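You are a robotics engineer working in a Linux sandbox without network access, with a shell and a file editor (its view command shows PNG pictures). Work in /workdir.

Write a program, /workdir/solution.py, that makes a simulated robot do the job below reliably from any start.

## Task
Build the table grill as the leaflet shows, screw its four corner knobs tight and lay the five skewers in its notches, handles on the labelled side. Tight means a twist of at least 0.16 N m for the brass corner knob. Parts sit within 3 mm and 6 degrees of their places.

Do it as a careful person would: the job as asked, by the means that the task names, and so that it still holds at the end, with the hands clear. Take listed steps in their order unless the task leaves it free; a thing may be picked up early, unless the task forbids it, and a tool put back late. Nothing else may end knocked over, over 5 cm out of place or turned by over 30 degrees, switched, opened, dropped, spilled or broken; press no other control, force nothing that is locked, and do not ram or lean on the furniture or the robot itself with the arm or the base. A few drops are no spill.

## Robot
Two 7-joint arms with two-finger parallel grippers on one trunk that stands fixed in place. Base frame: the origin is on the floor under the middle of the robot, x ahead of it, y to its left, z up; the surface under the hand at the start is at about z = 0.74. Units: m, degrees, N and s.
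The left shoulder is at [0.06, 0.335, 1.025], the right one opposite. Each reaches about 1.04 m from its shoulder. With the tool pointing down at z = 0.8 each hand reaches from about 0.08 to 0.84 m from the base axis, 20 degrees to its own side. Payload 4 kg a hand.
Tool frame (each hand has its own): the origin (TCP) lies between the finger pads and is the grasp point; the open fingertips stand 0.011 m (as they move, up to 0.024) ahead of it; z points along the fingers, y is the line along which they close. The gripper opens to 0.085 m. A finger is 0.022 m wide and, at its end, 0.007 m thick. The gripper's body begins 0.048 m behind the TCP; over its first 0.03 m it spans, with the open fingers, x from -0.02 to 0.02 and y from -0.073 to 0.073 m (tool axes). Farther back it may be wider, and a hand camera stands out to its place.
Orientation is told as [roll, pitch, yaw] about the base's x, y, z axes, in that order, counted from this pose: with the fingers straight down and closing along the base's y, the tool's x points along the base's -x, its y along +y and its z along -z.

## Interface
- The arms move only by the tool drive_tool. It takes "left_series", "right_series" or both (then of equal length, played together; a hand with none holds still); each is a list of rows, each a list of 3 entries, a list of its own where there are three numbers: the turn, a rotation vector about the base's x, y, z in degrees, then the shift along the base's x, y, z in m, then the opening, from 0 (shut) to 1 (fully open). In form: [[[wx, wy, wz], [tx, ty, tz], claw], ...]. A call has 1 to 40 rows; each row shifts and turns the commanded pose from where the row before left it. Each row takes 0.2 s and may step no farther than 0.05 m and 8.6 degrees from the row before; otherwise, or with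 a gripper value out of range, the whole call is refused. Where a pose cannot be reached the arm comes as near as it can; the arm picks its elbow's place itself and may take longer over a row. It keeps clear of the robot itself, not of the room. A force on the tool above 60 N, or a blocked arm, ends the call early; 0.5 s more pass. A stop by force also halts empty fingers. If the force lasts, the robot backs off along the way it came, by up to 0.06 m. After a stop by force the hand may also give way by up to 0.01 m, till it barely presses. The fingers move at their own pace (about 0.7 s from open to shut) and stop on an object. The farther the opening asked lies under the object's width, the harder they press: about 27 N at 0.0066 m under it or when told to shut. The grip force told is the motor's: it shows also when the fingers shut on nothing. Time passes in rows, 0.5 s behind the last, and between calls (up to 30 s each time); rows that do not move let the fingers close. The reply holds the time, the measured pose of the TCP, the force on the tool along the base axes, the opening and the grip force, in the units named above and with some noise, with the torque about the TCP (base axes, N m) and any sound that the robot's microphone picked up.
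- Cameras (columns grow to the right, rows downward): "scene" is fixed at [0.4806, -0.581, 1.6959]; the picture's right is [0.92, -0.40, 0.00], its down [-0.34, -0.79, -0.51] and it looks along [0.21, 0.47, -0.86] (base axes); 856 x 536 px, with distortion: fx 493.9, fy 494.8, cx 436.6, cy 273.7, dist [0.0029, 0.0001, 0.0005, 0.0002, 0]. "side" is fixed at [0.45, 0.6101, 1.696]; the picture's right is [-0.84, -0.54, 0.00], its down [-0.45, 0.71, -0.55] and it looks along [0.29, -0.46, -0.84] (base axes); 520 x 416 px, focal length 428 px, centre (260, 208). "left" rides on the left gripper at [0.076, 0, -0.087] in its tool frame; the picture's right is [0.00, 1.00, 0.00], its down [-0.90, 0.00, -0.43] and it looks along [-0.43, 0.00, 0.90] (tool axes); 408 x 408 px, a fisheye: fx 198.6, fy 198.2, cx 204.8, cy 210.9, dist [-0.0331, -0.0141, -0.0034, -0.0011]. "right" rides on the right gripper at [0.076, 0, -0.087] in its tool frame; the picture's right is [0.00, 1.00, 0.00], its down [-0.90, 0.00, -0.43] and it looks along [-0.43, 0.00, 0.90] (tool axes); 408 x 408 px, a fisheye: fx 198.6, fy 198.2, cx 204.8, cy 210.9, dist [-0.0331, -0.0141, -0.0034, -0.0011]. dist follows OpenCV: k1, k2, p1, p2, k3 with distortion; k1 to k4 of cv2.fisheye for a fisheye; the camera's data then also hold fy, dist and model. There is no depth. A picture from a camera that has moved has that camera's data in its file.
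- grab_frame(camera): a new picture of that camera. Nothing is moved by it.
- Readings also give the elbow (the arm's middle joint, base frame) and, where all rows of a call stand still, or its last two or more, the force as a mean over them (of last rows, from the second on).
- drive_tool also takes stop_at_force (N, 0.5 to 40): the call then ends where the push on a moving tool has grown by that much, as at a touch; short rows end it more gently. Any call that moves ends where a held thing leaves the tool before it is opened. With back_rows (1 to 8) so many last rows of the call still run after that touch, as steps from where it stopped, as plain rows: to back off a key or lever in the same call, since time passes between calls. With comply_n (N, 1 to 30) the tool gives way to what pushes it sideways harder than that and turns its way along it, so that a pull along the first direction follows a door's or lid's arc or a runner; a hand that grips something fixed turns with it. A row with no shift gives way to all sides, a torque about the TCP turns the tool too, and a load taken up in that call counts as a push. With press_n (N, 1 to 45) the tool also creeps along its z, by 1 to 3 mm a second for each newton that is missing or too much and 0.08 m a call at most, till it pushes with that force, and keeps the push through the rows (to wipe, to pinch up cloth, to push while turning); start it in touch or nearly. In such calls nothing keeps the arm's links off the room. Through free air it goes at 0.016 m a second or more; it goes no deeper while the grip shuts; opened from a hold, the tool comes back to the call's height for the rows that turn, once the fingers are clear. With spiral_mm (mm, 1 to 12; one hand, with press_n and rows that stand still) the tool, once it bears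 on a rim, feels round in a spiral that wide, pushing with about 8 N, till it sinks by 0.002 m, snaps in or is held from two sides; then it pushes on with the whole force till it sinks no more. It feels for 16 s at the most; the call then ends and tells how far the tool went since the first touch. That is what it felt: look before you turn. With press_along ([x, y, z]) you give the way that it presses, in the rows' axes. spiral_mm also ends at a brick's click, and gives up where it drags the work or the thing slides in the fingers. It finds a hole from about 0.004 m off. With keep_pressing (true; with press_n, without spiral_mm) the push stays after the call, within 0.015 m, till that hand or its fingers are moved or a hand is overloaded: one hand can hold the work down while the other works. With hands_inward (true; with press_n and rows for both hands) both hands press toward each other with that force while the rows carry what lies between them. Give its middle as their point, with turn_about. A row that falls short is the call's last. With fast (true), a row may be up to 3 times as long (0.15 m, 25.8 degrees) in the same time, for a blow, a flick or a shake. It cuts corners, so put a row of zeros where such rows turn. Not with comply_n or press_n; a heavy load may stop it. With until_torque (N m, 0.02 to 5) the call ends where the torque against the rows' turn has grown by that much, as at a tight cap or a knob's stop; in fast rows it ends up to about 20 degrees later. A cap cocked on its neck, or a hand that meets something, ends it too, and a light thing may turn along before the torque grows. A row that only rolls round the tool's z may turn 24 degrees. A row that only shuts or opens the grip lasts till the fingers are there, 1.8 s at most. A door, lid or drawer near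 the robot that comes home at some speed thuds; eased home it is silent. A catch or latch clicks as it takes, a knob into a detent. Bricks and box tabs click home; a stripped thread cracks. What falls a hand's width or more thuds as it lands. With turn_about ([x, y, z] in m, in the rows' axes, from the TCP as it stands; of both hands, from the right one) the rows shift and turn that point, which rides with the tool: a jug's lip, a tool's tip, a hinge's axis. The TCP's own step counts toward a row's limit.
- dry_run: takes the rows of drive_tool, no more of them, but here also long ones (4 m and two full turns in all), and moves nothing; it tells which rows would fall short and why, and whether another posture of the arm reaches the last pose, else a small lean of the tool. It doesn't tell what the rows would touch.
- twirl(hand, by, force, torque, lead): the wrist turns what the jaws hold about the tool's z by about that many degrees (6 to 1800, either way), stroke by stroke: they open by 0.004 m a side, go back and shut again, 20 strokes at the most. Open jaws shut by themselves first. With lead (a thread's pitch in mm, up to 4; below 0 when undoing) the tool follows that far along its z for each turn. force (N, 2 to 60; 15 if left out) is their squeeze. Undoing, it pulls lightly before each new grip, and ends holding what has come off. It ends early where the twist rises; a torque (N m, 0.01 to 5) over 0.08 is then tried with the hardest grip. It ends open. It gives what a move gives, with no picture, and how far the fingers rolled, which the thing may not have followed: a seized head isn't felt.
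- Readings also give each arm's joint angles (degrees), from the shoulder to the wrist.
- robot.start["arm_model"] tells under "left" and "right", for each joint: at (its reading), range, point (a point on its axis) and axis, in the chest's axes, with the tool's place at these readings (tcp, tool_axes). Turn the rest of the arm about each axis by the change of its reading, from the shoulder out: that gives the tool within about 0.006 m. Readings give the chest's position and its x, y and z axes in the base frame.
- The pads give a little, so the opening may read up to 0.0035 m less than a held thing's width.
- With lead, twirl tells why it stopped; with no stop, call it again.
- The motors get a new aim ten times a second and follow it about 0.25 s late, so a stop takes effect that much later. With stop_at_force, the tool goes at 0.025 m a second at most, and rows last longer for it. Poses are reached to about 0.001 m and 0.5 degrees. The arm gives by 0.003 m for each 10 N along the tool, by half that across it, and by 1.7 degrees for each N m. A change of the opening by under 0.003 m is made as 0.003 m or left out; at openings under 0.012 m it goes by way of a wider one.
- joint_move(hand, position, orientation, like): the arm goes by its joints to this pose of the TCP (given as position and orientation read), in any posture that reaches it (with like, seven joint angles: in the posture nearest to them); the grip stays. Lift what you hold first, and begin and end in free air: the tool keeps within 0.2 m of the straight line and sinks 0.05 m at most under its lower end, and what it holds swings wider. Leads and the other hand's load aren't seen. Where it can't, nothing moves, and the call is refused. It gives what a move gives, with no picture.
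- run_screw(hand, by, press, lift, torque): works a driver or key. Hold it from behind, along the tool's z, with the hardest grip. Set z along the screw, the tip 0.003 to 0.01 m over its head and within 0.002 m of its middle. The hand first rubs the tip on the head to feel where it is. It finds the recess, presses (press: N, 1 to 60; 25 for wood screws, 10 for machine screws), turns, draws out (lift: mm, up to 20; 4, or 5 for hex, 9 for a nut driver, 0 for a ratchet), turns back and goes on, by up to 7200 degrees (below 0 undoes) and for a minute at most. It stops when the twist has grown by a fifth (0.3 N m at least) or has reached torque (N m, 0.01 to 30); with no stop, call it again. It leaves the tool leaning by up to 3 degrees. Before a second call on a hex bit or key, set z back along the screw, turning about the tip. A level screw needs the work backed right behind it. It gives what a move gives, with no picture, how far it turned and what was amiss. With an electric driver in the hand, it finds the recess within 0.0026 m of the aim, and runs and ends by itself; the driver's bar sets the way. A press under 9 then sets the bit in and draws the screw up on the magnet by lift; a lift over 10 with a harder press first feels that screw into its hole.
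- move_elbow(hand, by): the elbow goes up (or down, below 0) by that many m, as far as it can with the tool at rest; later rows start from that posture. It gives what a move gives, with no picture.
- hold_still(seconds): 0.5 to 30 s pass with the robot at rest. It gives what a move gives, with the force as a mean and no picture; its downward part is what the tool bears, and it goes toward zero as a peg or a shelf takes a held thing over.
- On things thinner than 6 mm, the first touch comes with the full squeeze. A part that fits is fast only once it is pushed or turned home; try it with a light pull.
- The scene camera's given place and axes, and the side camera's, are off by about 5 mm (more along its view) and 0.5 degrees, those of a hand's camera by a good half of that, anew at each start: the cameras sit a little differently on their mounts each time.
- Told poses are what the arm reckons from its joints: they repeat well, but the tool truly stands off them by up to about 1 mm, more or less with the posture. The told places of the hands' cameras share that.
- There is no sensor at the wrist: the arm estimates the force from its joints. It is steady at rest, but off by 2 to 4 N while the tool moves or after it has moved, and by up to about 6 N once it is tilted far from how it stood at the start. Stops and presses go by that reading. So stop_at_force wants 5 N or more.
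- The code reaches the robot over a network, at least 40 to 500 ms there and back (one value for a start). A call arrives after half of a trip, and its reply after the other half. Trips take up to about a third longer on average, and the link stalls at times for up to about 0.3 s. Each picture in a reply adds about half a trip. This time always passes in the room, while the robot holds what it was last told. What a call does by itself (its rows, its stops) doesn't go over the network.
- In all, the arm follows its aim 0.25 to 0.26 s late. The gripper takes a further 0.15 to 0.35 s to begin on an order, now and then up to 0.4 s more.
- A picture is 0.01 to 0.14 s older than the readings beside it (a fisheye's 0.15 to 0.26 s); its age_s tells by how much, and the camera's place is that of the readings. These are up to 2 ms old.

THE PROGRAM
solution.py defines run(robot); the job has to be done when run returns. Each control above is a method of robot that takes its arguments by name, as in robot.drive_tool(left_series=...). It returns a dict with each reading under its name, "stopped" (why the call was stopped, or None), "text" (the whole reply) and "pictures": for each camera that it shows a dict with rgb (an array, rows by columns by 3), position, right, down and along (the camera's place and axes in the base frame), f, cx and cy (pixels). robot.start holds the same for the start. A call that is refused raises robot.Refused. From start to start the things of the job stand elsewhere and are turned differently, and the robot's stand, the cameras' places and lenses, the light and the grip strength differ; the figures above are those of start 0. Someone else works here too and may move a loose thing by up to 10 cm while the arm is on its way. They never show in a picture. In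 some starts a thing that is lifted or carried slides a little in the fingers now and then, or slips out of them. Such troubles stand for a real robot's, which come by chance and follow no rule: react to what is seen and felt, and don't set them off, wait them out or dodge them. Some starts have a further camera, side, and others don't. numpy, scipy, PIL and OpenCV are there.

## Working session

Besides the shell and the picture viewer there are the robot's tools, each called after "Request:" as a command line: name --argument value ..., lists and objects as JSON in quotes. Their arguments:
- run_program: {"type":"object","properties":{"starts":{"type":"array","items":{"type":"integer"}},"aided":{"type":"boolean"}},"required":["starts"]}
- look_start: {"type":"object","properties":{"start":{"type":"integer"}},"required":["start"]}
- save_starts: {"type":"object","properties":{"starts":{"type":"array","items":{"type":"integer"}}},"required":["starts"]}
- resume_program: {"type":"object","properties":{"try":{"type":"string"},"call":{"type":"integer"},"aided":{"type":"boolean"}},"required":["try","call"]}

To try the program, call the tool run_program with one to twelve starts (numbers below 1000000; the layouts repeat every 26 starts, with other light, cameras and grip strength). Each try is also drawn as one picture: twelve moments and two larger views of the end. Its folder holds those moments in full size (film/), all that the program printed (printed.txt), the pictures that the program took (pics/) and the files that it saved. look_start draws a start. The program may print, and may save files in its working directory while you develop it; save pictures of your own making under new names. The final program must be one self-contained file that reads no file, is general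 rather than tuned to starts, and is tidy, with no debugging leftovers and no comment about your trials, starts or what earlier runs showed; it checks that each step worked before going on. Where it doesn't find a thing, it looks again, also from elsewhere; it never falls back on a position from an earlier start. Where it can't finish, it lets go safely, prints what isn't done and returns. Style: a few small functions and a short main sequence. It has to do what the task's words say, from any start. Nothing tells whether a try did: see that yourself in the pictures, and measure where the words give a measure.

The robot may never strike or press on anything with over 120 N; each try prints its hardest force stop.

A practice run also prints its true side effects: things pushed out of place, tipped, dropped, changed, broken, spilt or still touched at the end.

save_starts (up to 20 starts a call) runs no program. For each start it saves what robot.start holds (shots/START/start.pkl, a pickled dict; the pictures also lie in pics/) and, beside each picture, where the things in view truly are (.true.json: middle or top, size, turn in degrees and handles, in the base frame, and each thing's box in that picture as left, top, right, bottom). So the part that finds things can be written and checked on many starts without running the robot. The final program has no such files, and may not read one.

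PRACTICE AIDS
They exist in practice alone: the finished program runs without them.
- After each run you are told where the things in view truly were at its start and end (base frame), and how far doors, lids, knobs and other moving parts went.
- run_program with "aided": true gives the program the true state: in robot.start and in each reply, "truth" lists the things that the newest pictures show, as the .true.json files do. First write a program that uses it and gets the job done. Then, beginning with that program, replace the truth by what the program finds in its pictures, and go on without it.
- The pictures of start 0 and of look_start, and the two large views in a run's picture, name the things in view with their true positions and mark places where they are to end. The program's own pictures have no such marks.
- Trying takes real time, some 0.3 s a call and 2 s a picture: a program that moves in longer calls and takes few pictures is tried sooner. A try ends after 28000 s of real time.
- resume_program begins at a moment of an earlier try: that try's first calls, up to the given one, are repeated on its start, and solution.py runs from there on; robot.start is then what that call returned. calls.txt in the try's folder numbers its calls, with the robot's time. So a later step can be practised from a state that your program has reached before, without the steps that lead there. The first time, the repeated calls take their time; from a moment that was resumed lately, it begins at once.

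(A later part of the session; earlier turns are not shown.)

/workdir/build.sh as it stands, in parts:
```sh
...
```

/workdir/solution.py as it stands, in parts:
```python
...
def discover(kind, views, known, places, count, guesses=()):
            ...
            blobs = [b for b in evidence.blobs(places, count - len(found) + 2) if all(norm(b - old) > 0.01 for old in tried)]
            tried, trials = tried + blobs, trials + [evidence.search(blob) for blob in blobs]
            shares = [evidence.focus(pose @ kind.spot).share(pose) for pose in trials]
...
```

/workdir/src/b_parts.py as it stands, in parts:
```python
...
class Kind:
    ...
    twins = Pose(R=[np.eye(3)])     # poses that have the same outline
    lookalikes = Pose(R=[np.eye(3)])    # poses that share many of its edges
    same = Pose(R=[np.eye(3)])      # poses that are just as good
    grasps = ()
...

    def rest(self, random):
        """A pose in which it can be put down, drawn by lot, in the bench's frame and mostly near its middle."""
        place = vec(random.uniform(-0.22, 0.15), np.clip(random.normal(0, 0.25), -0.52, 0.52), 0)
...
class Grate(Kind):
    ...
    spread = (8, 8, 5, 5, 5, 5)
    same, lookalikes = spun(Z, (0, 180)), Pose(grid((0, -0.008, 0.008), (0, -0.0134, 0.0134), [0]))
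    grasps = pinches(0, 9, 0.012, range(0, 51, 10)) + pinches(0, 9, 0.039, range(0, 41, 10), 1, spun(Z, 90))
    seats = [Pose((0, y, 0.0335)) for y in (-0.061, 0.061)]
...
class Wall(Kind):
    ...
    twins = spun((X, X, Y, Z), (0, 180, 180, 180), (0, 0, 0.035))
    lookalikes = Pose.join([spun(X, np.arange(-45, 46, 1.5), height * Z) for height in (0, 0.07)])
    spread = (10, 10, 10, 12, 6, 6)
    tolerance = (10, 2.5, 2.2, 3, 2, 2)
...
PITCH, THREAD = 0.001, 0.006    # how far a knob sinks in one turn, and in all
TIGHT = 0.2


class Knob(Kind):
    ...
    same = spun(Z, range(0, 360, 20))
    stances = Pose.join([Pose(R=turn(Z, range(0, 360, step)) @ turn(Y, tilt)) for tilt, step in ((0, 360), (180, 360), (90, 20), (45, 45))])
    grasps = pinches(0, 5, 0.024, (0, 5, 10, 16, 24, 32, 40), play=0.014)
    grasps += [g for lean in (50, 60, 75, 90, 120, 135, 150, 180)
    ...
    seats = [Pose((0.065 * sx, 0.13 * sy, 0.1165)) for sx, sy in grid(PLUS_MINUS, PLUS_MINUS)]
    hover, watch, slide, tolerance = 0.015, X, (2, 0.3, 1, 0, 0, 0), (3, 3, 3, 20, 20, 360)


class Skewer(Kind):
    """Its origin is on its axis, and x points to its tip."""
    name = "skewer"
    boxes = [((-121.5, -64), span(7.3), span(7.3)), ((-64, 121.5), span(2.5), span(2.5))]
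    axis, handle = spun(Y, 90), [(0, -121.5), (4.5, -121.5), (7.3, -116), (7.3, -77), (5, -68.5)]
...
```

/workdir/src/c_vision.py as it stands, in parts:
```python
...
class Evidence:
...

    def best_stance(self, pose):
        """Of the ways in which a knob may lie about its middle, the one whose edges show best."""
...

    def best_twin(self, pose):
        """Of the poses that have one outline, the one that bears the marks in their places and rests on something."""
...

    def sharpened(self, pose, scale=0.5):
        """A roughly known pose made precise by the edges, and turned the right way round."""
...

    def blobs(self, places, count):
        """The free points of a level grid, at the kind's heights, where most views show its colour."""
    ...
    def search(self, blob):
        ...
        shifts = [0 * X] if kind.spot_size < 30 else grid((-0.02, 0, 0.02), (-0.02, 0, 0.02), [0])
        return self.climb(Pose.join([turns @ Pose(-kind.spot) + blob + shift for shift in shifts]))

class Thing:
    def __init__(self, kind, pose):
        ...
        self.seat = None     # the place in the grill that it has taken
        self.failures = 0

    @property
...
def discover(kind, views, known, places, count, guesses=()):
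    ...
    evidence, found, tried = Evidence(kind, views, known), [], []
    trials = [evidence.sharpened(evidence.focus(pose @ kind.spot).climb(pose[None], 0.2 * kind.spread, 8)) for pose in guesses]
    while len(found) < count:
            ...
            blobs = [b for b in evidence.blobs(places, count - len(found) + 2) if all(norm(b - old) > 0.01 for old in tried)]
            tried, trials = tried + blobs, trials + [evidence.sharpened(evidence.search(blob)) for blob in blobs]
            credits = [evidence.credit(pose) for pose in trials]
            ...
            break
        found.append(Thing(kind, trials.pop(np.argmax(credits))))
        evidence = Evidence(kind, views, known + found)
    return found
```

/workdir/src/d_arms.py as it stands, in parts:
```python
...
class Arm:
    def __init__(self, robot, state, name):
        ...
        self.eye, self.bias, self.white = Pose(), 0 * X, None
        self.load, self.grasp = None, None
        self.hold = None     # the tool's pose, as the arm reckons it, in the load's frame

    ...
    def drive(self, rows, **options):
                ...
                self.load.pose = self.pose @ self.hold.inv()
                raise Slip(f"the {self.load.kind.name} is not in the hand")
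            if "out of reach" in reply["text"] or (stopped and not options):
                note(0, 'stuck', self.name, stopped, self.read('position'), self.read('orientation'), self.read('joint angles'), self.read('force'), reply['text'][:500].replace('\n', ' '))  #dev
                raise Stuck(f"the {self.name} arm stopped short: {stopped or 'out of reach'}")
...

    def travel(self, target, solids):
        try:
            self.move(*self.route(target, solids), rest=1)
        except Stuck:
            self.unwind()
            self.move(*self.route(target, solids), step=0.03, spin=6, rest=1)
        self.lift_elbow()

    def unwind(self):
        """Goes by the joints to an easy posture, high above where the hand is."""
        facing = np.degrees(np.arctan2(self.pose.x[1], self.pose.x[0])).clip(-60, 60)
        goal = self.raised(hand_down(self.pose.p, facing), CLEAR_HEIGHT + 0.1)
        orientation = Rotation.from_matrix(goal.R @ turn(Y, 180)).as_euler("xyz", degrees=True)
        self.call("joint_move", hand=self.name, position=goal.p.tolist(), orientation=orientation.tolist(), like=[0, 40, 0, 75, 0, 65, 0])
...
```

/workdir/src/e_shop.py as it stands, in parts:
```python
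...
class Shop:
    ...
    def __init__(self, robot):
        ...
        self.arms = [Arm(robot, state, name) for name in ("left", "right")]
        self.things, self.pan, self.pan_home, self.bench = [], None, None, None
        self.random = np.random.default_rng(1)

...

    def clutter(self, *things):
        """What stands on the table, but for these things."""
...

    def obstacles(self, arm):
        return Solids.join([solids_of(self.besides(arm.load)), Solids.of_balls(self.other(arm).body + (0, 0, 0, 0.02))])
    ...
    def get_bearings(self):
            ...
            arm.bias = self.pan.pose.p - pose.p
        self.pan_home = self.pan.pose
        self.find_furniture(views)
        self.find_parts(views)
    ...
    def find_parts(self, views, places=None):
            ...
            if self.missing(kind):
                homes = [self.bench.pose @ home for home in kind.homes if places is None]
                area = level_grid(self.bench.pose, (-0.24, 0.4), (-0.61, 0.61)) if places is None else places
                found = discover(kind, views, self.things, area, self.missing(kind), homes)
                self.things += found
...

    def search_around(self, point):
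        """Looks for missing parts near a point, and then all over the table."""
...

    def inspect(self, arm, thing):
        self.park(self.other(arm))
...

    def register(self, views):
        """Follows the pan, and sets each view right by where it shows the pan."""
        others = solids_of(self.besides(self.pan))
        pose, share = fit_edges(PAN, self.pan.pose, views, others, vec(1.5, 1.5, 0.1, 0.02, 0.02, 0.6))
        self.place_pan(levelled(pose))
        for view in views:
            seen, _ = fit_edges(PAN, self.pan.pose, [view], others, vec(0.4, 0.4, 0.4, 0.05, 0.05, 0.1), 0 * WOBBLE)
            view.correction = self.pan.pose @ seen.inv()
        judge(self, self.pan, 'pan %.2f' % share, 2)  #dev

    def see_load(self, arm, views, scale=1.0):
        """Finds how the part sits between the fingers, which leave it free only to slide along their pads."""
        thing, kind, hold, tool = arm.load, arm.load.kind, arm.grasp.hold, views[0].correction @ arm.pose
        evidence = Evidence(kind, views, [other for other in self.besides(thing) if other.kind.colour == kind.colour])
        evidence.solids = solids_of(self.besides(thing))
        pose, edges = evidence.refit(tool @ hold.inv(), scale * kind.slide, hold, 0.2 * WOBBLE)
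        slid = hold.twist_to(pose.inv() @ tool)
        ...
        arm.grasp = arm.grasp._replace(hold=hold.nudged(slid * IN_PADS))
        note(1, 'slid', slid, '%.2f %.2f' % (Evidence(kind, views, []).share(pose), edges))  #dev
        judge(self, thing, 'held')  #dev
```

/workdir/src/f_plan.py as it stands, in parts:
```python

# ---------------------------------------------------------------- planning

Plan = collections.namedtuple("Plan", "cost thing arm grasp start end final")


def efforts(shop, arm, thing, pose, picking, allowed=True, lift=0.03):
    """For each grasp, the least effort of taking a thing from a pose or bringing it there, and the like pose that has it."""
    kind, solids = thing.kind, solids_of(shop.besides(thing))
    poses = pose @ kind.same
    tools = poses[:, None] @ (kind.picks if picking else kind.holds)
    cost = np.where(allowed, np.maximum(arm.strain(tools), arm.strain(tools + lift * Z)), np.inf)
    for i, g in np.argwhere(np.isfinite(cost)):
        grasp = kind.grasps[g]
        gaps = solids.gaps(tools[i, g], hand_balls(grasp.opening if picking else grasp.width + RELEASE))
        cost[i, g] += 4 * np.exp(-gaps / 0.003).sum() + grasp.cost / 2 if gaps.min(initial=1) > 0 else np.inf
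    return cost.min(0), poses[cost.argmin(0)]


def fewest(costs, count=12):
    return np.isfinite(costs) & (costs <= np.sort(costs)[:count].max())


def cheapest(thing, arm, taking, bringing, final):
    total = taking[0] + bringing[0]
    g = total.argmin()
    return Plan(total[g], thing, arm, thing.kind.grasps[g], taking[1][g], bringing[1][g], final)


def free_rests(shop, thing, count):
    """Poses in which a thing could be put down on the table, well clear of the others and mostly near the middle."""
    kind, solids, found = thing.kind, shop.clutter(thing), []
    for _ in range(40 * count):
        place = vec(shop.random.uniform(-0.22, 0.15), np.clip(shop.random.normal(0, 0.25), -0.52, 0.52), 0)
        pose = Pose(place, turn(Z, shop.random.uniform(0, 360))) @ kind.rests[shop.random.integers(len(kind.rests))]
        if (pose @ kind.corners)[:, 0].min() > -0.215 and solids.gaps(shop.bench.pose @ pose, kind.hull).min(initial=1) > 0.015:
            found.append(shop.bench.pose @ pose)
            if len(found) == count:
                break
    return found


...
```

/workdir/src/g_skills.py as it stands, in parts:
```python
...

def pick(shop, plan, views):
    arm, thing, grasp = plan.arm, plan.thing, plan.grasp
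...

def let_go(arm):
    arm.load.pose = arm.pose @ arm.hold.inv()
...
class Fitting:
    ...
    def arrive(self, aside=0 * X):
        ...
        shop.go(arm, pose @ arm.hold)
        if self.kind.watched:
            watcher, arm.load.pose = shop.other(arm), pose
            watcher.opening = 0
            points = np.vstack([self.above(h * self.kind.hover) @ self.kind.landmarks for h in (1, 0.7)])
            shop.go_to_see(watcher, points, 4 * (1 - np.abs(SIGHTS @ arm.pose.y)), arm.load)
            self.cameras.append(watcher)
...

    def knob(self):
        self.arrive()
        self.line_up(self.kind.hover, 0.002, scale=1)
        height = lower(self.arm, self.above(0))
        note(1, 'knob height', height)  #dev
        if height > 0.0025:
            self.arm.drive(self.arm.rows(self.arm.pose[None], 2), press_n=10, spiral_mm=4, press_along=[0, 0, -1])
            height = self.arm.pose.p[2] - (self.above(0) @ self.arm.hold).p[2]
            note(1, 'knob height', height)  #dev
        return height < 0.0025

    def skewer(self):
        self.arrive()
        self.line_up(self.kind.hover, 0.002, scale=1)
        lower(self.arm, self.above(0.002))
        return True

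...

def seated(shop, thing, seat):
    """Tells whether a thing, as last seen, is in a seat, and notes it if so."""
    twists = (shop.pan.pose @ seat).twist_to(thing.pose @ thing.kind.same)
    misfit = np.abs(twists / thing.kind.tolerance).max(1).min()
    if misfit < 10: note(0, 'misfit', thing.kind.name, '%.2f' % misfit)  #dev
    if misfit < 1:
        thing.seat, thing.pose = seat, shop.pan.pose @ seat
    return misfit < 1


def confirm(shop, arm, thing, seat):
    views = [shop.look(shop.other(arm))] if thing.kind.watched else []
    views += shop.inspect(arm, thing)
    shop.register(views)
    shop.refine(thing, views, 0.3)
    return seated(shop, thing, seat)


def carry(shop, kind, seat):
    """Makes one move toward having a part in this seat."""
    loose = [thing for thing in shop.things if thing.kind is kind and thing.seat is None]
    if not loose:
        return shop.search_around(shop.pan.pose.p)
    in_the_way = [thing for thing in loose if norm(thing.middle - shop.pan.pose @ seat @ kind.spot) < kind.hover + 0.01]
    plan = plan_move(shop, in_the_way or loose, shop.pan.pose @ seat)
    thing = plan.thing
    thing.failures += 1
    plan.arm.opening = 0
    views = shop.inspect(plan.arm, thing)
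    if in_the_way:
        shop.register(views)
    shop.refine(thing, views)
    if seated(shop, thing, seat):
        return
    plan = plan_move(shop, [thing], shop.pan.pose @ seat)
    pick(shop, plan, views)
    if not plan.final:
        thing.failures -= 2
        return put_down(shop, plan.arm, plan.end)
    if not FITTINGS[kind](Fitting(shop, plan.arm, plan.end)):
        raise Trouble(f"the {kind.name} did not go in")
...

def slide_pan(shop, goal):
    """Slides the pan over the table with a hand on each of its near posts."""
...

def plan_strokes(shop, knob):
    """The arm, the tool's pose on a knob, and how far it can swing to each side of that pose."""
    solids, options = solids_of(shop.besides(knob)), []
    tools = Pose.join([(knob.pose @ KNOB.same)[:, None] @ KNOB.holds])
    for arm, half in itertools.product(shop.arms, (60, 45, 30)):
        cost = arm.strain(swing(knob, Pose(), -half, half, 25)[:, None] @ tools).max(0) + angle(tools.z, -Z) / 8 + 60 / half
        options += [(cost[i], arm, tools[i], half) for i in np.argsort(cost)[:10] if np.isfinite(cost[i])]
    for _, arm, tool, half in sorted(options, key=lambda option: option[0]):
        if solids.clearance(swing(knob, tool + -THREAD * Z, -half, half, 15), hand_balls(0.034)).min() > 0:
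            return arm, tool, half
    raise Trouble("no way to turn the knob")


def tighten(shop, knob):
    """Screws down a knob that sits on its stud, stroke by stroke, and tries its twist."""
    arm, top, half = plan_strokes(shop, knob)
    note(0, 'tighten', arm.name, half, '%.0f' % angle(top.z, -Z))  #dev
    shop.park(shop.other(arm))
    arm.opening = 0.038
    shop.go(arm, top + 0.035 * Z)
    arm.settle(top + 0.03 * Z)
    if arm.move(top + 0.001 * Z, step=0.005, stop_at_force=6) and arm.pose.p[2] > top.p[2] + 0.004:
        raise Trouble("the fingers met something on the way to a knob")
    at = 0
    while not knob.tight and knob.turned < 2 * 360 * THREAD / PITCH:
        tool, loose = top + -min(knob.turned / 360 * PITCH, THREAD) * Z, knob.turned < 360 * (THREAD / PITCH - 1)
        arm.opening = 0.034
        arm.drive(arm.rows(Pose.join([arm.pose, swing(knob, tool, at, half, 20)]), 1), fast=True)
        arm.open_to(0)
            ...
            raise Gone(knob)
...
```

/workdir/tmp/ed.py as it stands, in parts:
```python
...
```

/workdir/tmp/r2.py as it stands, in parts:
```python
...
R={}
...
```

```bash
cd /workdir/tmp && cat > e27.py <<'EOF'
from ed import *
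sub(B,"    lookalikes = Pose(R=[np.eye(3)])    # poses that share many of its edges\n","    near_misses = ()         # poses that share many of its edges\n")
sub(B,"    same, lookalikes = spun(Z, (0, 180)), Pose(grid((0, -0.008, 0.008), (0, -0.0134, 0.0134), [0]))\n","    same, near_misses = spun(Z, (0, 180)), Pose([-0.0134 * Y, 0.0134 * Y, -0.008 * X, 0.008 * X])\n")
sub(B,"    lookalikes = Pose.join([spun(X, np.arange(-45, 46, 1.5), height * Z) for height in (0, 0.07)])\n","    near_misses = Pose.join([spun(X, (-30, -15, 15, 30), height * Z) for height in (0, 0.07)])\n")
sub(B,'''    def rest(self, random):
        """A pose in which''','''    def lookalikes(self, pose):
        """Other poses that may be the true one, each with how much better it has to fit to be believed."""
        return [(pose @ miss, 0.04) for miss in self.near_misses]

    def rest(self, random):
        """A pose in which''')
sub(B,'''    stances = Pose.join([Pose(R=turn(Z, range(0, 360, step)) @ turn(Y, tilt)) for tilt, step in ((0, 360), (180, 360), (90, 20), (45, 45))])
''','')
sub(B,'''(2, 0.3, 1, 0, 0, 0), (3, 3, 3, 20, 20, 360)
''','''(2, 0.3, 1, 0, 0, 0), (3, 3, 3, 20, 20, 360)

    def lookalikes(self, pose):
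        """It may stand, or lie on its head or its side, or lean on something."""
        return [(Pose(pose @ self.spot, turn(Z, yaw) @ turn(Y, tilt)) @ Pose(-self.spot), handicap)
                for tilt, step, handicap in ((0, 360, 0), (180, 360, 0.03), (90, 15, 0.03), (45, 45, 0.1)) for yaw in range(0, 360, step)]
''')
between(C,'    def best_stance','    def best_twin','')
between(C,'    def sharpened(self','    def blobs','''    def refit(self, expected, spread, about, wobble=WOBBLE, others=()):
        """The best of the fits that begin at an expected pose, at where the colours lead from it, and at others."""
        starts = [(expected, 0), (self.climb(expected[None], spread, about=about), 0.04), *others]
        fits = [fit_edges(self.kind, start, self.views, self.solids, spread + 0.3 * (spread > 0), wobble, about) for start, _ in starts]
        merits = [self.merit(fit) - handicap for fit, (_, handicap) in zip(fits, starts)]
        if others: note(2, 'merits', self.kind.name, np.argmax(merits), ' '.join('%.2f' % m for m in (merits if len(merits) < 12 else merits[:4] + [max(merits[4:28]), max(merits[28:])])))  #dev
        return fits[np.argmax(merits)]

    def sharpened(self, pose, scale=0.5):
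        """A roughly known pose made precise, and turned the right way round."""
        kind = self.kind
        return self.best_twin(self.refit(pose, scale * kind.spread, Pose(kind.spot), others=kind.lookalikes(pose)))

    def trial(self, starts, spread=None, rounds=16):
        """A pose that the colours lead to from some starts, set right by the edges."""
        kind, pose = self.kind, self.climb(starts, spread, rounds)
        return pose if kind is PAN else fit_edges(kind, pose, self.views, self.solids, kind.spread / 2, about=Pose(kind.spot))

''')
sub(C,"        return self.climb(Pose.join([turns @","        return self.trial(Pose.join([turns @")
sub(C,"[evidence.sharpened(evidence.focus(pose @ kind.spot).climb(pose[None], 0.2 * kind.spread, 8)) for pose in guesses]","[evidence.focus(pose @ kind.spot).trial(pose[None], 0.2 * kind.spread, 8) for pose in guesses]")
sub(C,"[evidence.sharpened(evidence.search(blob)) for blob in blobs]","[evidence.search(blob) for blob in blobs]")
sub(C,"        found.append(Thing(kind, trials.pop(np.argmax(credits))))\n","        best = trials.pop(np.argmax(credits))\n        found.append(Thing(kind, best if kind is PAN else evidence.focus(best @ kind.spot).sharpened(best)))\n")
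EOF
python3 e27.py && cd .. && (D=1 python3 tmp/v5.py 3,6,16,18,2 > tmp/o1 2>&1 & D=1 python3 tmp/v5.py 19,22,23,24,10 > tmp/o2 2>&1; wait); cat tmp/o1 tmp/o2 | tr '\n' '~' | sed 's/    [a-z ]* [-0-9. ]*~//g' | tr '~' '\n'  | cut -c1-1200; grep -h "merits knob" tmp/o1 tmp/o2 | cut -c1-60 | sort | awk 'NR%3==0'
```

```text
3 B1 0.39 F [227. -81.  -1.] 0.15 | L  1/0 0/0 | E  1/0 1/1 | G  1/1 2/1 | K  1/0 1/0 2/0 0/0 | S  1/0 1/1 1/0 14/8 1/0 t65
6 B1 0.43 F [220. -51.   3.] 0.12 | L  1/0 1/0 | E  1/1 1/0 | G  1/2 1/3 | K  1/46 3/0 3/0 1/0 | S  2/1 1/0 1/0 1/1 1/1 t65
16 B1 0.44 F [188.  33.   4.] 0.12 | L  1/0 1/0 | E  1/3 0/0 | G  0/1 1/2 | K  1/0 3/0 1/0 3/0 | S  1/0 1/0 1/0 2/1 1/0 t70
18 B0 0.48 F [236.  -4.   3.] 0.14 | L  3/0 1/0 | E  2/6 1/0 | G  1/1 2/1 | K  1/0 1/0 2/0 0/0 | S  1/1 1/0 1/0 1/1 2/0 t70
2 B1 0.43 F [191.  80.   2.] 0.17 | L  3/1 1/0 | E  2/0 1/0 | G  1/2 4/2 | K  3/0 2/0 1/0 0/0 | S  1/1 3/0 135/90 1/1 2/1 t70
19 B1 0.27 F [ 188. -105.    4.] 0.19 | L  1/1 2/0 | E  1/2 0/1 | G  2/1 2/2 | K  1/0 1/0 1/0 2/0 | S  1/0 2/0 1/0 1/0 2/1 t69
22 B1 0.48 F [198.  87.   6.] 0.13 | L  1/0 2/0 | E  1/1 1/1 | G  2/1 1/0 | K  3/0 1/0 1/0 3/0 | S  1/0 1/1 1/0 1/1 1/0 t77
23 B0 0.44 F [221.  21.   3.] 0.14 | L  1/0 1/0 | E  1/0 1/1 | G  1/3 1/1 | K  2/0 5/0 3/46 1/0 | S  1/0 1/1 1/1 2/1 1/1 t64
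24 B1 0.47 F [157. -90.   5.] 0.17 | L  1/0 1/0 | E  0/0 1/1 | G  1/1 2/2 | K  2/0 2/0 2/0 2/0 | S  1/0 1/0 1/0 0/1 3/1 t68
10 B3 0.38 F [187.   1.   6.] 0.09 | L  1/1 1/1 | E  1/0 1/1 | G  1/1 2/1 | K  3/0 2/0 4/0 2/0 | S  3/0 1/1 2/1 3/0 2/0 t65
    merits knob 0 0.90 0.85 0.90 0.66 0.64 0.69
    merits knob 0 0.91 0.88 0.91 0.80 0.69 0.66
    merits knob 0 0.93 0.90 0.93 0.64 0.73 0.77
    merits knob 0 0.98 0.95 0.98 0.72 0.67 0.64
    merits knob 0 1.00 0.96 1.00 0.71 0.78 0.91
    merits knob 0 1.04 0.99 1.04 0.84 0.78 0.87
    merits knob 0 1.06 0.95 1.06 0.78 0.77 0.82
    merits knob 0 1.07 1.03 1.07 0.88 0.82 0.90
    merits knob 0 1.11 1.07 1.11 0.79 0.74 0.88
    merits knob 0 1.21 1.17 1.21 0.89 0.76 0.74
    merits knob 2 0.99 0.95 0.99 0.75 0.75 0.81
    merits knob 2 1.02 0.97 1.02 0.70 0.77 0.83
    merits knob 30 0.94 0.87 0.94 0.75 0.90 1.00
```

```bash
cd /workdir/tmp && cat > e28.py <<'EOF'
from ed import *
sub(B,"(45, 45, 0.1))","(45, 45, 0.18))")
# ---- arms
sub(D,'''                raise Slip(f"the {self.load.kind.name} is not in the hand")
            if "out of reach" in reply["text"] or (stopped and not options):
''','''                thing, self.load = self.load, None
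                raise Slip(thing)
            if "force" in str(stopped) and not options:
                raise Trouble(f"the {self.name} hand struck something: {stopped}")
            if "out of reach" in reply["text"] or (stopped and not options):
''')
between(D,'    def travel(self','    def unwind','''    def travel(self, target, solids):
        """Goes to a pose; where the arm sticks it tries more slowly, and at last from a fresh posture."""
        for attempt, pace in enumerate((1, 0.5, 0.6)):
            try:
                if attempt == 2:
                    self.unwind()
                self.move(*self.route(target, solids), step=0.048 * pace, spin=8.4 * pace, rest=1)
                return self.lift_elbow()
            except Stuck:
                if attempt == 2 or norm(self.read("force")) > 15:
                    raise

''')
# ---- shop
sub(E,'''        self.things, self.pan, self.pan_home, self.bench = [], None, None, None
''','''        self.things, self.pan, self.bench = [], None, None
        self.pan_home, self.pan_goal = None, None
        self.lost = []       # where things were last seen that are to be looked for
        self.turned, self.tight = collections.Counter(), set()     # by the knobs' seats
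        self.checked = False
''')
between(E,'    def clutter(self','    def obstacles','''    def loose(self, kind):
        return [thing for thing in self.things if thing.kind is kind and thing.seat is None]

    def occupant(self, seat):
        return next((thing for thing in self.things if thing.seat is seat), None)

    def forget(self, thing):
        """Notes that a thing has to be looked for; without the pan, everything has."""
        if thing is self.pan:
            self.bench = None
        elif thing in self.things:
            self.things.remove(thing)
            self.lost.append(thing.middle)

''')
sub(E,"        self.pan_home = self.pan.pose\n","        self.pan_home = self.pan_goal = self.pan.pose\n")
sub(E,'''                homes = [self.bench.pose @ home for home in kind.homes if places is None]
''','''                homes = [self.bench.pose @ home for home in kind.homes if places is None]
                homes += [self.pan.pose @ seat for seat in kind.seats if self.occupant(seat) is None and self.started]
''')
between(E,'    def search_around','    def inspect','''    def look_around(self, point, count):
        arm, centre = self.arms[int(point[1] < 0)], vec(*point[:2], TABLE)
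        self.park(self.other(arm))
        arm.opening *= arm.load is not None
        return self.views_of(arm, centre + grid((-0.04, 0.04), (-0.04, 0.04), [0.05]), count)

    def search_around(self, point):
        """Looks for missing parts near a point, then all over the table, then round the grill, then from elsewhere."""
        views = self.look_around(point, 3)
        self.find_parts(views, level_grid(Pose((*point[:2], TABLE)), (-0.15, 0.15), (-0.15, 0.15), 0.004))
        corners = self.pan.pose @ grid((-0.09, 0.09), (-0.13, 0.13), [0])
        for more in (lambda: self.survey(SURVEYS[0]), lambda: [view for at in corners for view in self.look_around(at, 2)],
                     lambda: self.survey(SURVEYS[1])):
            if any(self.missing(kind) for kind in PARTS):
                views += more()
                self.find_parts(views)

    def refine(self, thing, views, scale=0.5):
        """Fits a thing to fresh views, the last of which too has to bear it out."""
        kind, others = thing.kind, self.besides(thing)
        evidence = Evidence(kind, views, others)
        pose = evidence.sharpened(thing.pose, scale)
        merit, latest = evidence.merit(pose), Evidence(kind, views[-1:], others).merit(pose, 0.4)
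        if min(merit - 0.05, latest) < LIKELY:
            note(0, 'gone', thing.kind.name, '%.2f %.2f' % (merit, latest), (thing.pose @ kind.spot * 1000).round())  #dev
            raise Gone(thing)
        poses = pose @ kind.same
        thing.pose = poses[norm(thing.pose.twist_to(poses)[:, 3:]).argmin()]
        judge(self, thing, 'refined %.2f %.2f' % (merit, latest))  #dev

''')
between(E,'    def register(self','    def see_load','''    def register(self, views):
        """Follows the pan, and sets each view right by where it shows the pan."""
        others = solids_of(self.besides(self.pan))
        pose = fit_edges(PAN, self.pan.pose, views, others, vec(1.5, 1.5, 0.1, 0.02, 0.02, 0.6))
        self.place_pan(levelled(pose))
        for view in views:
            seen = fit_edges(PAN, self.pan.pose, [view], others, vec(0.4, 0.4, 0.4, 0.05, 0.05, 0.1), 0 * WOBBLE)
            view.correction = self.pan.pose @ seen.inv()
        share = edge_share(PAN, self.pan.pose, views, others)
        judge(self, self.pan, 'pan %.2f' % share, 2)  #dev
        if share < (0.4 if len(self.grill) < 4 else 0.15):
            raise Gone(self.pan)

''')
sub(E,"        pose, edges = evidence.refit(tool @ hold.inv()","        pose = evidence.refit(tool @ hold.inv()")
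sub(E,"note(1, 'slid', slid, '%.2f %.2f' % (Evidence(kind, views, []).share(pose), edges))","note(1, 'slid', slid, '%.2f' % evidence.merit(pose))")
sub(E,"        self.checked = False\n","        self.started = self.checked = False\n")
open(F,'w').write('''

# ---------------------------------------------------------------- planning

Plan = collections.namedtuple("Plan", "cost thing arm grasp start end final")
EASY = 7     # the effort up to which no other way is looked for


def efforts(arm, kind, pose, solids, picking, allowed=True, lift=0.03):
    """For each grasp, the least effort of taking a part from a pose or bringing it there, and the like pose that has it."""
    poses = pose @ kind.same
    tools = poses[:, None] @ (kind.picks if picking else kind.holds)
    cost = np.where(allowed, np.maximum(arm.strain(tools), arm.strain(tools + lift * Z)), np.inf)
    for i, g in np.argwhere(np.isfinite(cost)):
        grasp = kind.grasps[g]
        gaps = solids.gaps(tools[i, g], hand_balls(grasp.opening if picking else grasp.width + RELEASE))
        cost[i, g] += 4 * np.exp(-gaps / 0.003).sum() + grasp.cost / 2 if gaps.min(initial=1) > 0 else np.inf
    return cost.min(0), poses[cost.argmin(0)]


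def fewest(costs, count=12):
    return np.isfinite(costs) & (costs <= np.sort(costs)[:count].max())


def free_rests(shop, thing, count):
    """Poses in which a thing could be put down, clear of the others and well clear of where the pan is or will be."""
    kind, found = thing.kind, []
    clutter = Solids.join([solids_of(shop.besides(shop.bench, thing)), shop.bench.solids[1:]])
    pans = Solids.join([PAN.solids.at(pose) for pose in (shop.pan.pose, shop.pan_home, shop.pan_goal)])
    for _ in range(40 * count):
        pose = shop.bench.pose @ kind.rest(shop.random)
        if clutter.gaps(pose, kind.hull).min(initial=1) > 0.015 and pans.gaps(pose, kind.hull).min(initial=1) > 0.06:
            found.append(pose)
            if len(found) == count:
                break
    return found


class Moves:
    """The ways of getting a thing to a goal; the more often it has failed, the more the choice is left to chance."""

    def __init__(self, shop, thing, goal):
        self.shop, self.thing, self.solids = shop, thing, solids_of(shop.besides(thing))
        kind, self.take = thing.kind, {}
        self.bring = {arm: efforts(arm, kind, goal, self.solids, False, kind.firm, kind.hover) for arm in shop.arms}
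        for arm in shop.arms:
            cost, poses = efforts(arm, kind, thing.pose, self.solids, True)
            self.take[arm] = cost + np.clip(thing.tries - 1, 0, 4) * shop.random.random(len(cost)), poses
        self.ease = min(cost.min() for cost, _ in self.take.values())
        self.direct = min((self.plan(arm, self.bring[arm], True) for arm in shop.arms), key=lambda plan: plan.cost)

    def plan(self, arm, bringing, final, extra=0):
        total = self.take[arm][0] + bringing[0] + extra
        g = total.argmin()
        return Plan(total[g], self.thing, arm, self.thing.kind.grasps[g], self.take[arm][1][g], bringing[1][g], final)

    def by_rest(self, best):
        """The best plan that puts it down where it is easier to take on from, if that is better than a given one."""
        shop, kind = self.shop, self.thing.kind
        for rest in free_rests(shop, self.thing, 40 + 120 // len(kind.same)) if np.isfinite(self.ease) else ():
            onward = min((efforts(arm, kind, rest, self.solids, True, fewest(cost, 24))[0] + cost).min() for arm, (cost, _) in self.bring.items())
            onward = 2 + min(onward, 30 + angle(rest.z, Z) / 10)
            for arm in shop.arms if onward + self.ease < best.cost else ():
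                bringing = efforts(arm, kind, rest, self.solids, False, fewest(self.take[arm][0], 24))
                best = min(best, self.plan(arm, bringing, False, onward), key=lambda plan: plan.cost)
        return best


def plan_move(shop, things, goal, aside=False):
    """The easiest move of one of these things to a goal, or else aside to where it can be taken there from."""
    moves = min((Moves(shop, thing, goal) for thing in things), key=lambda moves: min(
        moves.direct.cost, EASY + 3 + moves.ease) + moves.thing.tries + 8 * norm(moves.thing.middle - shop.pan.pose.p))
    best = moves.direct._replace(cost=np.inf) if aside else moves.direct
    if best.cost > EASY:
        best = moves.by_rest(best)
    if not np.isfinite(best.cost):
        moves.thing.tries += 1
        raise Trouble(f"no way to move the {moves.thing.kind.name}")
    note(0, 'plan', best.thing.kind.name, best.arm.name, '%.1f' % best.cost, best.final, (best.thing.middle * 1000).round(), 'lean %.0f slant %.0f' % (angle(best.grasp.hold.z, -Z), angle(best.grasp.pick.z, best.grasp.hold.z)), '' if best.final else (best.end.p * 1000).round())  #dev
    return best


def shut_in(shop, kind):
    """The parts whose turn comes after this kind's and that can be taken now, but hardly once the grill has grown."""
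    for index in range(PARTS.index(kind) + 1, len(PARTS)):
        later = PARTS[index]
        built = [Thing(PAN, shop.pan_home)] + [Thing(k, shop.pan_home @ seat) for k in PARTS[:index] for seat in k.seats]
        for thing in shop.loose(later) if later is not LONG_WALL else ():
            if thing.tries < 3 and solids_of(built).gaps(thing.pose, later.hull).min(initial=1) < 0.06:
                others = shop.besides(thing)
                left = [other for other in others if other not in shop.grill and other.kind not in PARTS[:index]]
                now, then = (min(efforts(arm, later, thing.pose, solids_of(things), True)[0].min() for arm in shop.arms)
                             for things in (others, left + built))
                note(2, 'shut in?', later.name, '%.1f %.1f' % (now, then))  #dev
                if then > max(EASY, now + 2):
                    yield thing


def blockers(shop, goal):
    """The things that the pan would meet if it were slid to a goal."""
    start = shop.pan.pose
    way = start.nudged(np.c_[np.linspace(0, 1, 6)] * start.twist_to(goal)) @ PAN.hull[PAN.hull[:, 2] < 0.08, :3]
    gaps = {thing: np.array([thing.solids.distances(points).min(1) for points in way]) for thing in shop.besides(*shop.grill)}
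    return [thing for thing, gap in gaps.items() if (gap < np.minimum(gap[0], 0.008) - 0.0005).any()]


def plan_slide(shop, kind, seat):
    """Where the pan has to be for a seat to be within easy reach; for the smaller parts, that is where it stood."""
    if kind not in (GRATE, LONG_WALL):
        return shop.pan_home if kind is END_WALL and len(shop.grill) < 6 else shop.pan.pose

    def effort(twist):
        goal = shop.pan.pose.nudged(twist)
        in_the_way = blockers(shop, goal) if any(twist) else []
        if any(thing.kind not in PARTS or thing.kind is LONG_WALL for thing in in_the_way):
            return np.inf
        grill = solids_of(shop.grill).at(goal @ shop.pan.pose.inv())
        solids = Solids.join([grill, solids_of(shop.besides(*shop.grill, *in_the_way, *shop.loose(kind)))])
        least = min(efforts(arm, kind, goal @ seat, solids, False, kind.firm, kind.hover)[0].min() for arm in shop.arms)
        return least + norm(twist[:3]) / 40 + abs(twist[5]) / 12 + 3 * len(in_the_way)

    twists = sorted(grid((0, -15, -30, -60, -90), [0], [0], [0], [0], range(-20, 21, 5)), key=norm)
    best = twists[0] if effort(twists[0]) < 5 else min(twists, key=effort)
    if any(best): note(0, 'slide', best, effort(best))  #dev
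    return shop.pan.pose.nudged(best)
''')
sub(C,"        self.failures = 0\n","        self.tries = 0       # how often it has been gone for\n")
# ---- skills
between(G,'def pick(shop','def let_go','''def lift_clear(shop, arm):
    """Lifts the load straight up until it is free of everything, unless something holds it fast."""
    heights, load = np.arange(0.03, 0.12, 0.01), arm.balls[-len(arm.load.kind.hull):]
    free = solids_of(shop.besides(arm.load)).clearance(arm.pose + heights[:, None] * Z, load) > -0.0015
    start = arm.pose
    if arm.move(start + heights[free.argmax()] * Z, step=0.005, stop_at_force=14):
        name = arm.load.kind.name
        arm.move(start, step=0.005)
        let_go(arm)
        raise Trouble(f"the {name} is held fast")


def pick(shop, plan, views):
    arm, thing, grasp = plan.arm, plan.thing, plan.grasp
    shop.park(shop.other(arm))
    thing.pose, arm.opening = plan.start, grasp.opening
    shop.go(arm, (thing.pose @ grasp.pick).back(0.055))
    shop.refine(thing, views + [shop.look(arm)], 0.2)
    tool = thing.pose @ grasp.pick
    if np.abs((plan.start @ grasp.pick).twist_to(tool)).max() > 16:
        raise Trouble(f"the {thing.kind.name} lies otherwise than it seemed")
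    arm.settle(tool.back(0.035))
    arm.move(tool, step=0.005, stop_at_force=6)
    short = tool.twist_to(arm.pose)
    if norm(short[:3]) > 4:
        raise Trouble(f"the fingers met something on the way to the {thing.kind.name}")
    arm.open_to(0)
    note(1, 'gap', arm.gap, 'short', short)  #dev
    if not max(0.4 * grasp.width, grasp.width - 0.005) < arm.gap < max(grasp.width + 0.004, grasp.opening - 0.016):
        raise Gone(thing)
    arm.load, arm.hold = thing, grasp.hold.nudged(short * IN_PADS)
    arm.grasp, arm.plan = grasp._replace(hold=arm.hold), plan
    lift_clear(shop, arm)


''')
sub(D,"        self.load, self.grasp = None, None\n","        self.load, self.grasp, self.plan = None, None, None\n")
sub(G,"        if self.kind.watched:\n","        if self.kind.watch is not None:\n")
sub(G,"4 * (1 - np.abs(SIGHTS @ arm.pose.y))","4 * (1 - np.abs(SIGHTS @ arm.pose.R @ self.kind.watch))")
between(G,'    def knob(self):','    def skewer','''    def knob(self):
        self.arrive()
        for _ in range(2):
            self.line_up(self.kind.hover, 0.002, scale=1)
            height = lower(self.arm, self.above(0))
            note(1, 'knob height', height)  #dev
            if height > 0.0025:
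                self.arm.drive(self.arm.rows(self.arm.pose[None], 2), press_n=10, spiral_mm=4, press_along=[0, 0, -1])
                height = self.arm.pose.p[2] - (self.above(0) @ self.arm.hold).p[2]
                note(1, 'knob height', height)  #dev
            if -0.005 < height < 0.0025:
                return True
            self.arm.move(self.arm.pose + (self.kind.hover - height) * Z, step=0.005)
        return False

''')
between(G,'def seated(','def slide_pan','''def seated(shop, thing, seat):
    """Tells whether a thing, as last seen, is in a seat, and notes it. A knob may have sunk down its thread."""
    twists = (shop.pan.pose @ seat).twist_to(thing.pose @ thing.kind.same)
    if thing.kind is KNOB:
        twists[:, 2] -= twists[:, 2].clip(-THREAD / MM, 0)
    misfit = np.abs(twists / thing.kind.tolerance).max(1).min()
    if misfit < 10: note(0, 'misfit', thing.kind.name, '%.2f' % misfit)  #dev
    thing.seat = seat if misfit < 1 else None
    if misfit < 1:
        thing.pose = shop.pan.pose @ seat
    return misfit < 1


def fit(shop, arm, seat):
    """Puts the part in the hand into its seat, lets go and looks whether it is in."""
    thing = arm.load
    if not FITTINGS[thing.kind](Fitting(shop, arm, arm.plan.end)):
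        raise Trouble(f"the {thing.kind.name} did not go in")
    let_go(arm)
    views = [shop.look(shop.other(arm))] if thing.kind.watch is not None else []
    views += shop.inspect(arm, thing)
    shop.register(views)
    shop.refine(thing, views, 0.3)
    seated(shop, thing, seat)


def carry(shop, things, seat, aside=False):
    """Moves one of these things into a seat, or else aside; one that turns out to be in the seat is left there."""
    plan = plan_move(shop, things, shop.pan.pose @ seat, aside)
    thing, plan.arm.opening = plan.thing, 0
    thing.tries += 1
    views = shop.inspect(plan.arm, thing)
    if norm(thing.pose.p - shop.pan.pose @ seat.p) < 0.02:
        shop.register(views)
    shop.refine(thing, views)
    if not seated(shop, thing, seat):
        plan = plan_move(shop, [thing], shop.pan.pose @ seat, aside)
        pick(shop, plan, views)
        if plan.final:
            return fit(shop, plan.arm, seat)
        put_down(shop, plan.arm, plan.end)
        thing.tries -= 2 - aside


def set_aside(shop, thing):
    carry(shop, [thing], min(thing.kind.seats, key=lambda seat: norm(shop.pan.pose @ seat.p - thing.pose.p)), True)


''')
between(G,'def plan_strokes(',None,'''def plan_strokes(shop, knob):
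    """The arm, the tool's pose on a knob, and how far it can swing to each side of that pose."""
    solids, options = solids_of(shop.besides(knob)), []
    tools = Pose.join([(knob.pose @ KNOB.same)[:, None] @ KNOB.holds[KNOB.firm]])
    for arm, half in itertools.product(shop.arms, (60, 45, 30)):
        cost = arm.strain(swing(knob, Pose(), -half, half, 25)[:, None] @ tools).max(0) + angle(tools.z, -Z) / 8 + 60 / half
        cost += min(knob.tries, 3) * shop.random.random(len(cost))
        options += [(cost[i], arm, tools[i], half) for i in np.argsort(cost)[:10] if np.isfinite(cost[i])]
    for _, arm, tool, half in sorted(options, key=lambda option: option[0]):
        if solids.clearance(swing(knob, tool + -THREAD * Z, -half, half, 15), hand_balls(KNOB_PLAY)).min() > 0:
            return arm, tool, half
    raise Trouble("no way to turn the knob")


def stroke(arm, knob, tool, half, gently):
    """Swings back with open fingers and turns the knob on; tells by how much, and whether its twist stopped that."""
    arm.drive(arm.rows(Pose.join([arm.pose, swing(knob, tool, rotvec(arm.pose.R @ tool.R.T)[2], half, 20)]), 1), fast=True)
    arm.open_to(0)
    if not 0.02 < arm.gap < 0.028:
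        raise Gone(knob)
    rows = arm.rows(Pose.join([arm.pose, swing(knob, tool, half, -half, 8 if gently else 20)[1:]]))
    stopped = arm.drive(rows, until_torque=TIGHT) if gently else arm.drive(rows, fast=True)
    note(1, 'stroke', stopped, '%.4f' % arm.gap, np.round(arm.read('ft_torque'), 2).tolist(), arm.read('force'), knob_truth(arm, knob) if gently else '')  #dev
    turned = half - rotvec(arm.pose.R @ tool.R.T)[2]
    arm.open_to(KNOB_PLAY)
    return turned, stopped


def try_twist(arm, knob, tool):
    """Tells whether the knob bears the twist that counts as tight."""
    arm.move(*swing(knob, tool, rotvec(arm.pose.R @ tool.R.T)[2], 0, 8), rest=1)
    reply = arm.call("twirl", hand=arm.name, by=40, force=15, torque=TIGHT, lead=PITCH / MM)
    note(1, 'twirl', arm.state['stopped'], arm.state.get('fingers rolled'), knob_truth(arm, knob))  #dev
    arm.open_to(KNOB_PLAY)
    arm.settle(tool)
    return "rose" in str(reply["stopped"])


def tighten(shop, seat):
    """Screws down a knob that sits on its stud; one that never gets tight is taken off again."""
    knob, full = shop.occupant(seat), 360 * THREAD / PITCH
    arm, top, half = plan_strokes(shop, knob)
    note(0, 'tighten', arm.name, half, '%.0f' % angle(top.z, -Z))  #dev
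    knob.tries += 1
    shop.park(shop.other(arm))
    arm.opening = KNOB_PLAY
    shop.go(arm, top + 0.035 * Z)
    arm.settle(top + 0.03 * Z)
    if arm.move(top + 0.001 * Z, step=0.005, stop_at_force=6) and arm.pose.p[2] > top.p[2] + 0.004:
        raise Gone(knob)
    limit = max(shop.turned[seat], full) + full / 2
    while seat not in shop.tight and shop.turned[seat] < limit:
        tool = top + -THREAD * min(shop.turned[seat] / full, 1) * Z
        turned, stopped = stroke(arm, knob, tool, half, shop.turned[seat] > full - 400)
        shop.turned[seat] += max(turned, 20)
        if (stopped or shop.turned[seat] > limit) and try_twist(arm, knob, tool):
            shop.tight.add(seat)
    note(0, 'turned %.0f' % shop.turned[seat])  #dev
    arm.move(arm.pose + 0.04 * Z, step=0.015)
    if seat not in shop.tight:
        pick(shop, plan_move(shop, [knob], knob.pose), [])
        knob.seat, shop.turned[seat] = None, 0
        raise Trouble("the knob did not take its thread")


def install(shop, kind, seat):
    """Makes the next move toward having a part in this seat."""
    shop.started = True
    for arm in shop.arms:
        if arm.load is not None:
            return fit(shop, arm, seat)
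    loose = shop.loose(kind)
    in_seat = [thing for thing in loose if norm(thing.middle - shop.pan.pose @ seat @ kind.spot) < kind.hover + 0.01]
    if not loose:
        return shop.search_around(shop.pan.pose.p)
    if not in_seat:
        shop.pan_goal = plan_slide(shop, kind, seat)
        slide = norm(shop.pan.pose.twist_to(shop.pan_goal) * (1, 1, 1, 2, 2, 2)) > 9
        for thing in itertools.chain(shut_in(shop, kind), blockers(shop, shop.pan_goal) if slide else ()):
            return set_aside(shop, thing)
        if slide:
            return slide_pan(shop, shop.pan_goal)
    carry(shop, in_seat or loose, seat)


def last_look(shop):
    """Makes sure that the knobs are down and that the skewers still lie in their notches."""
    shop.checked = True
    for arm in shop.arms:
        things = [thing for thing in shop.things if thing.kind in (KNOB, SKEWER) and thing.seat.p[1] * arm.side >= 0]
        shop.park(shop.other(arm))
        arm.opening = 0
        views = shop.views_of(arm, np.vstack([thing.pose @ thing.kind.landmarks[::4] for thing in things]), 3)
        shop.register(views)
        for thing in things:
            seat = thing.seat
            thing.pose += -THREAD * Z * (thing.kind is KNOB)
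            shop.refine(thing, views, 0.3)
            if thing.pose.p[2] > (shop.pan.pose @ seat).p[2] - THREAD / 2:
                shop.tight.discard(seat)
            seated(shop, thing, seat)


def put_back(shop, arm):
    """Puts the load down on the table, if it can be put there as it is held."""
    thing = arm.load
    held = np.array([grasp is arm.plan.grasp for grasp in thing.kind.grasps])
    options = [efforts(arm, thing.kind, rest, solids_of(shop.besides(thing)), False, held) for rest in free_rests(shop, thing, 40)]
    cost, poses = min(options, key=lambda option: option[0].min())
    if np.isfinite(cost.min()):
        put_down(shop, arm, poses[held.argmax()])


def recover(shop):
    """After a trouble: gets the hands clear and empty, and looks for what has gone astray."""
    for arm in shop.arms:
        if arm.load is not None:
            lift_clear(shop, arm)
            put_back(shop, arm)
        elif shop.obstacles(arm).gaps(arm.pose, arm.balls).min(initial=1) < 0.02 or arm.gap > 0.001 and arm.opening == 0:
            arm.open_to(min(max(arm.opening, arm.gap + RELEASE * (arm.gap > 0.001)), OPEN))
            arm.move(arm.pose.back(0.04), step=0.015)
    while shop.lost:
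        shop.search_around(shop.lost.pop())


def undone(shop):
    """The steps that are left, by name and in their order."""
    steps = {} if shop.bench is not None else {"finding the parts": shop.get_bearings}
    for kind in PARTS:
        for number, seat in enumerate(kind.seats, 1):
            if shop.occupant(seat) is None:
                steps[f"fitting {kind.name} {number}"] = functools.partial(install, shop, kind, seat)
            if kind is KNOB and seat not in shop.tight:
                steps[f"tightening knob {number}"] = functools.partial(tighten, shop, seat)
    if not shop.checked:
        steps["the last look"] = functools.partial(last_look, shop)
    return steps


def withdraw(shop):
    """Puts back what is still held and takes the hands away."""
    for arm in shop.arms:
        with contextlib.suppress(Trouble):
            if arm.load is not None:
                put_down(shop, arm, arm.plan.start)
            shop.park(arm)


def run(robot):
    shop, tries, troubled = Shop(robot), collections.Counter(), False
    start_notes(shop)  #dev
    while steps := undone(shop):
        name = next(iter(steps))
        tries[name] += 1
        if tries[name] > 24:
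            break
        try:
            recover(shop) if troubled else steps[name]()
            troubled = False
        except Trouble as trouble:
            print(f"While {name}: {trouble}.")
            troubled = True
            if isinstance(trouble, Gone):
                shop.forget(trouble.args[0])
    withdraw(shop)
    print(f"Not done: {', '.join(steps)}." if steps else "The grill is built, its knobs are tight and the skewers lie in it.")
''')
sub(B,"TIGHT = 0.2\n","TIGHT = 0.2          # N m, with a margin over what the task asks\nKNOB_PLAY = 0.044    # the opening at which the fingers swing round a knob\n")
EOF
python3 e28.py && cd .. && ./build.sh dev
```

```text
(no output)
```

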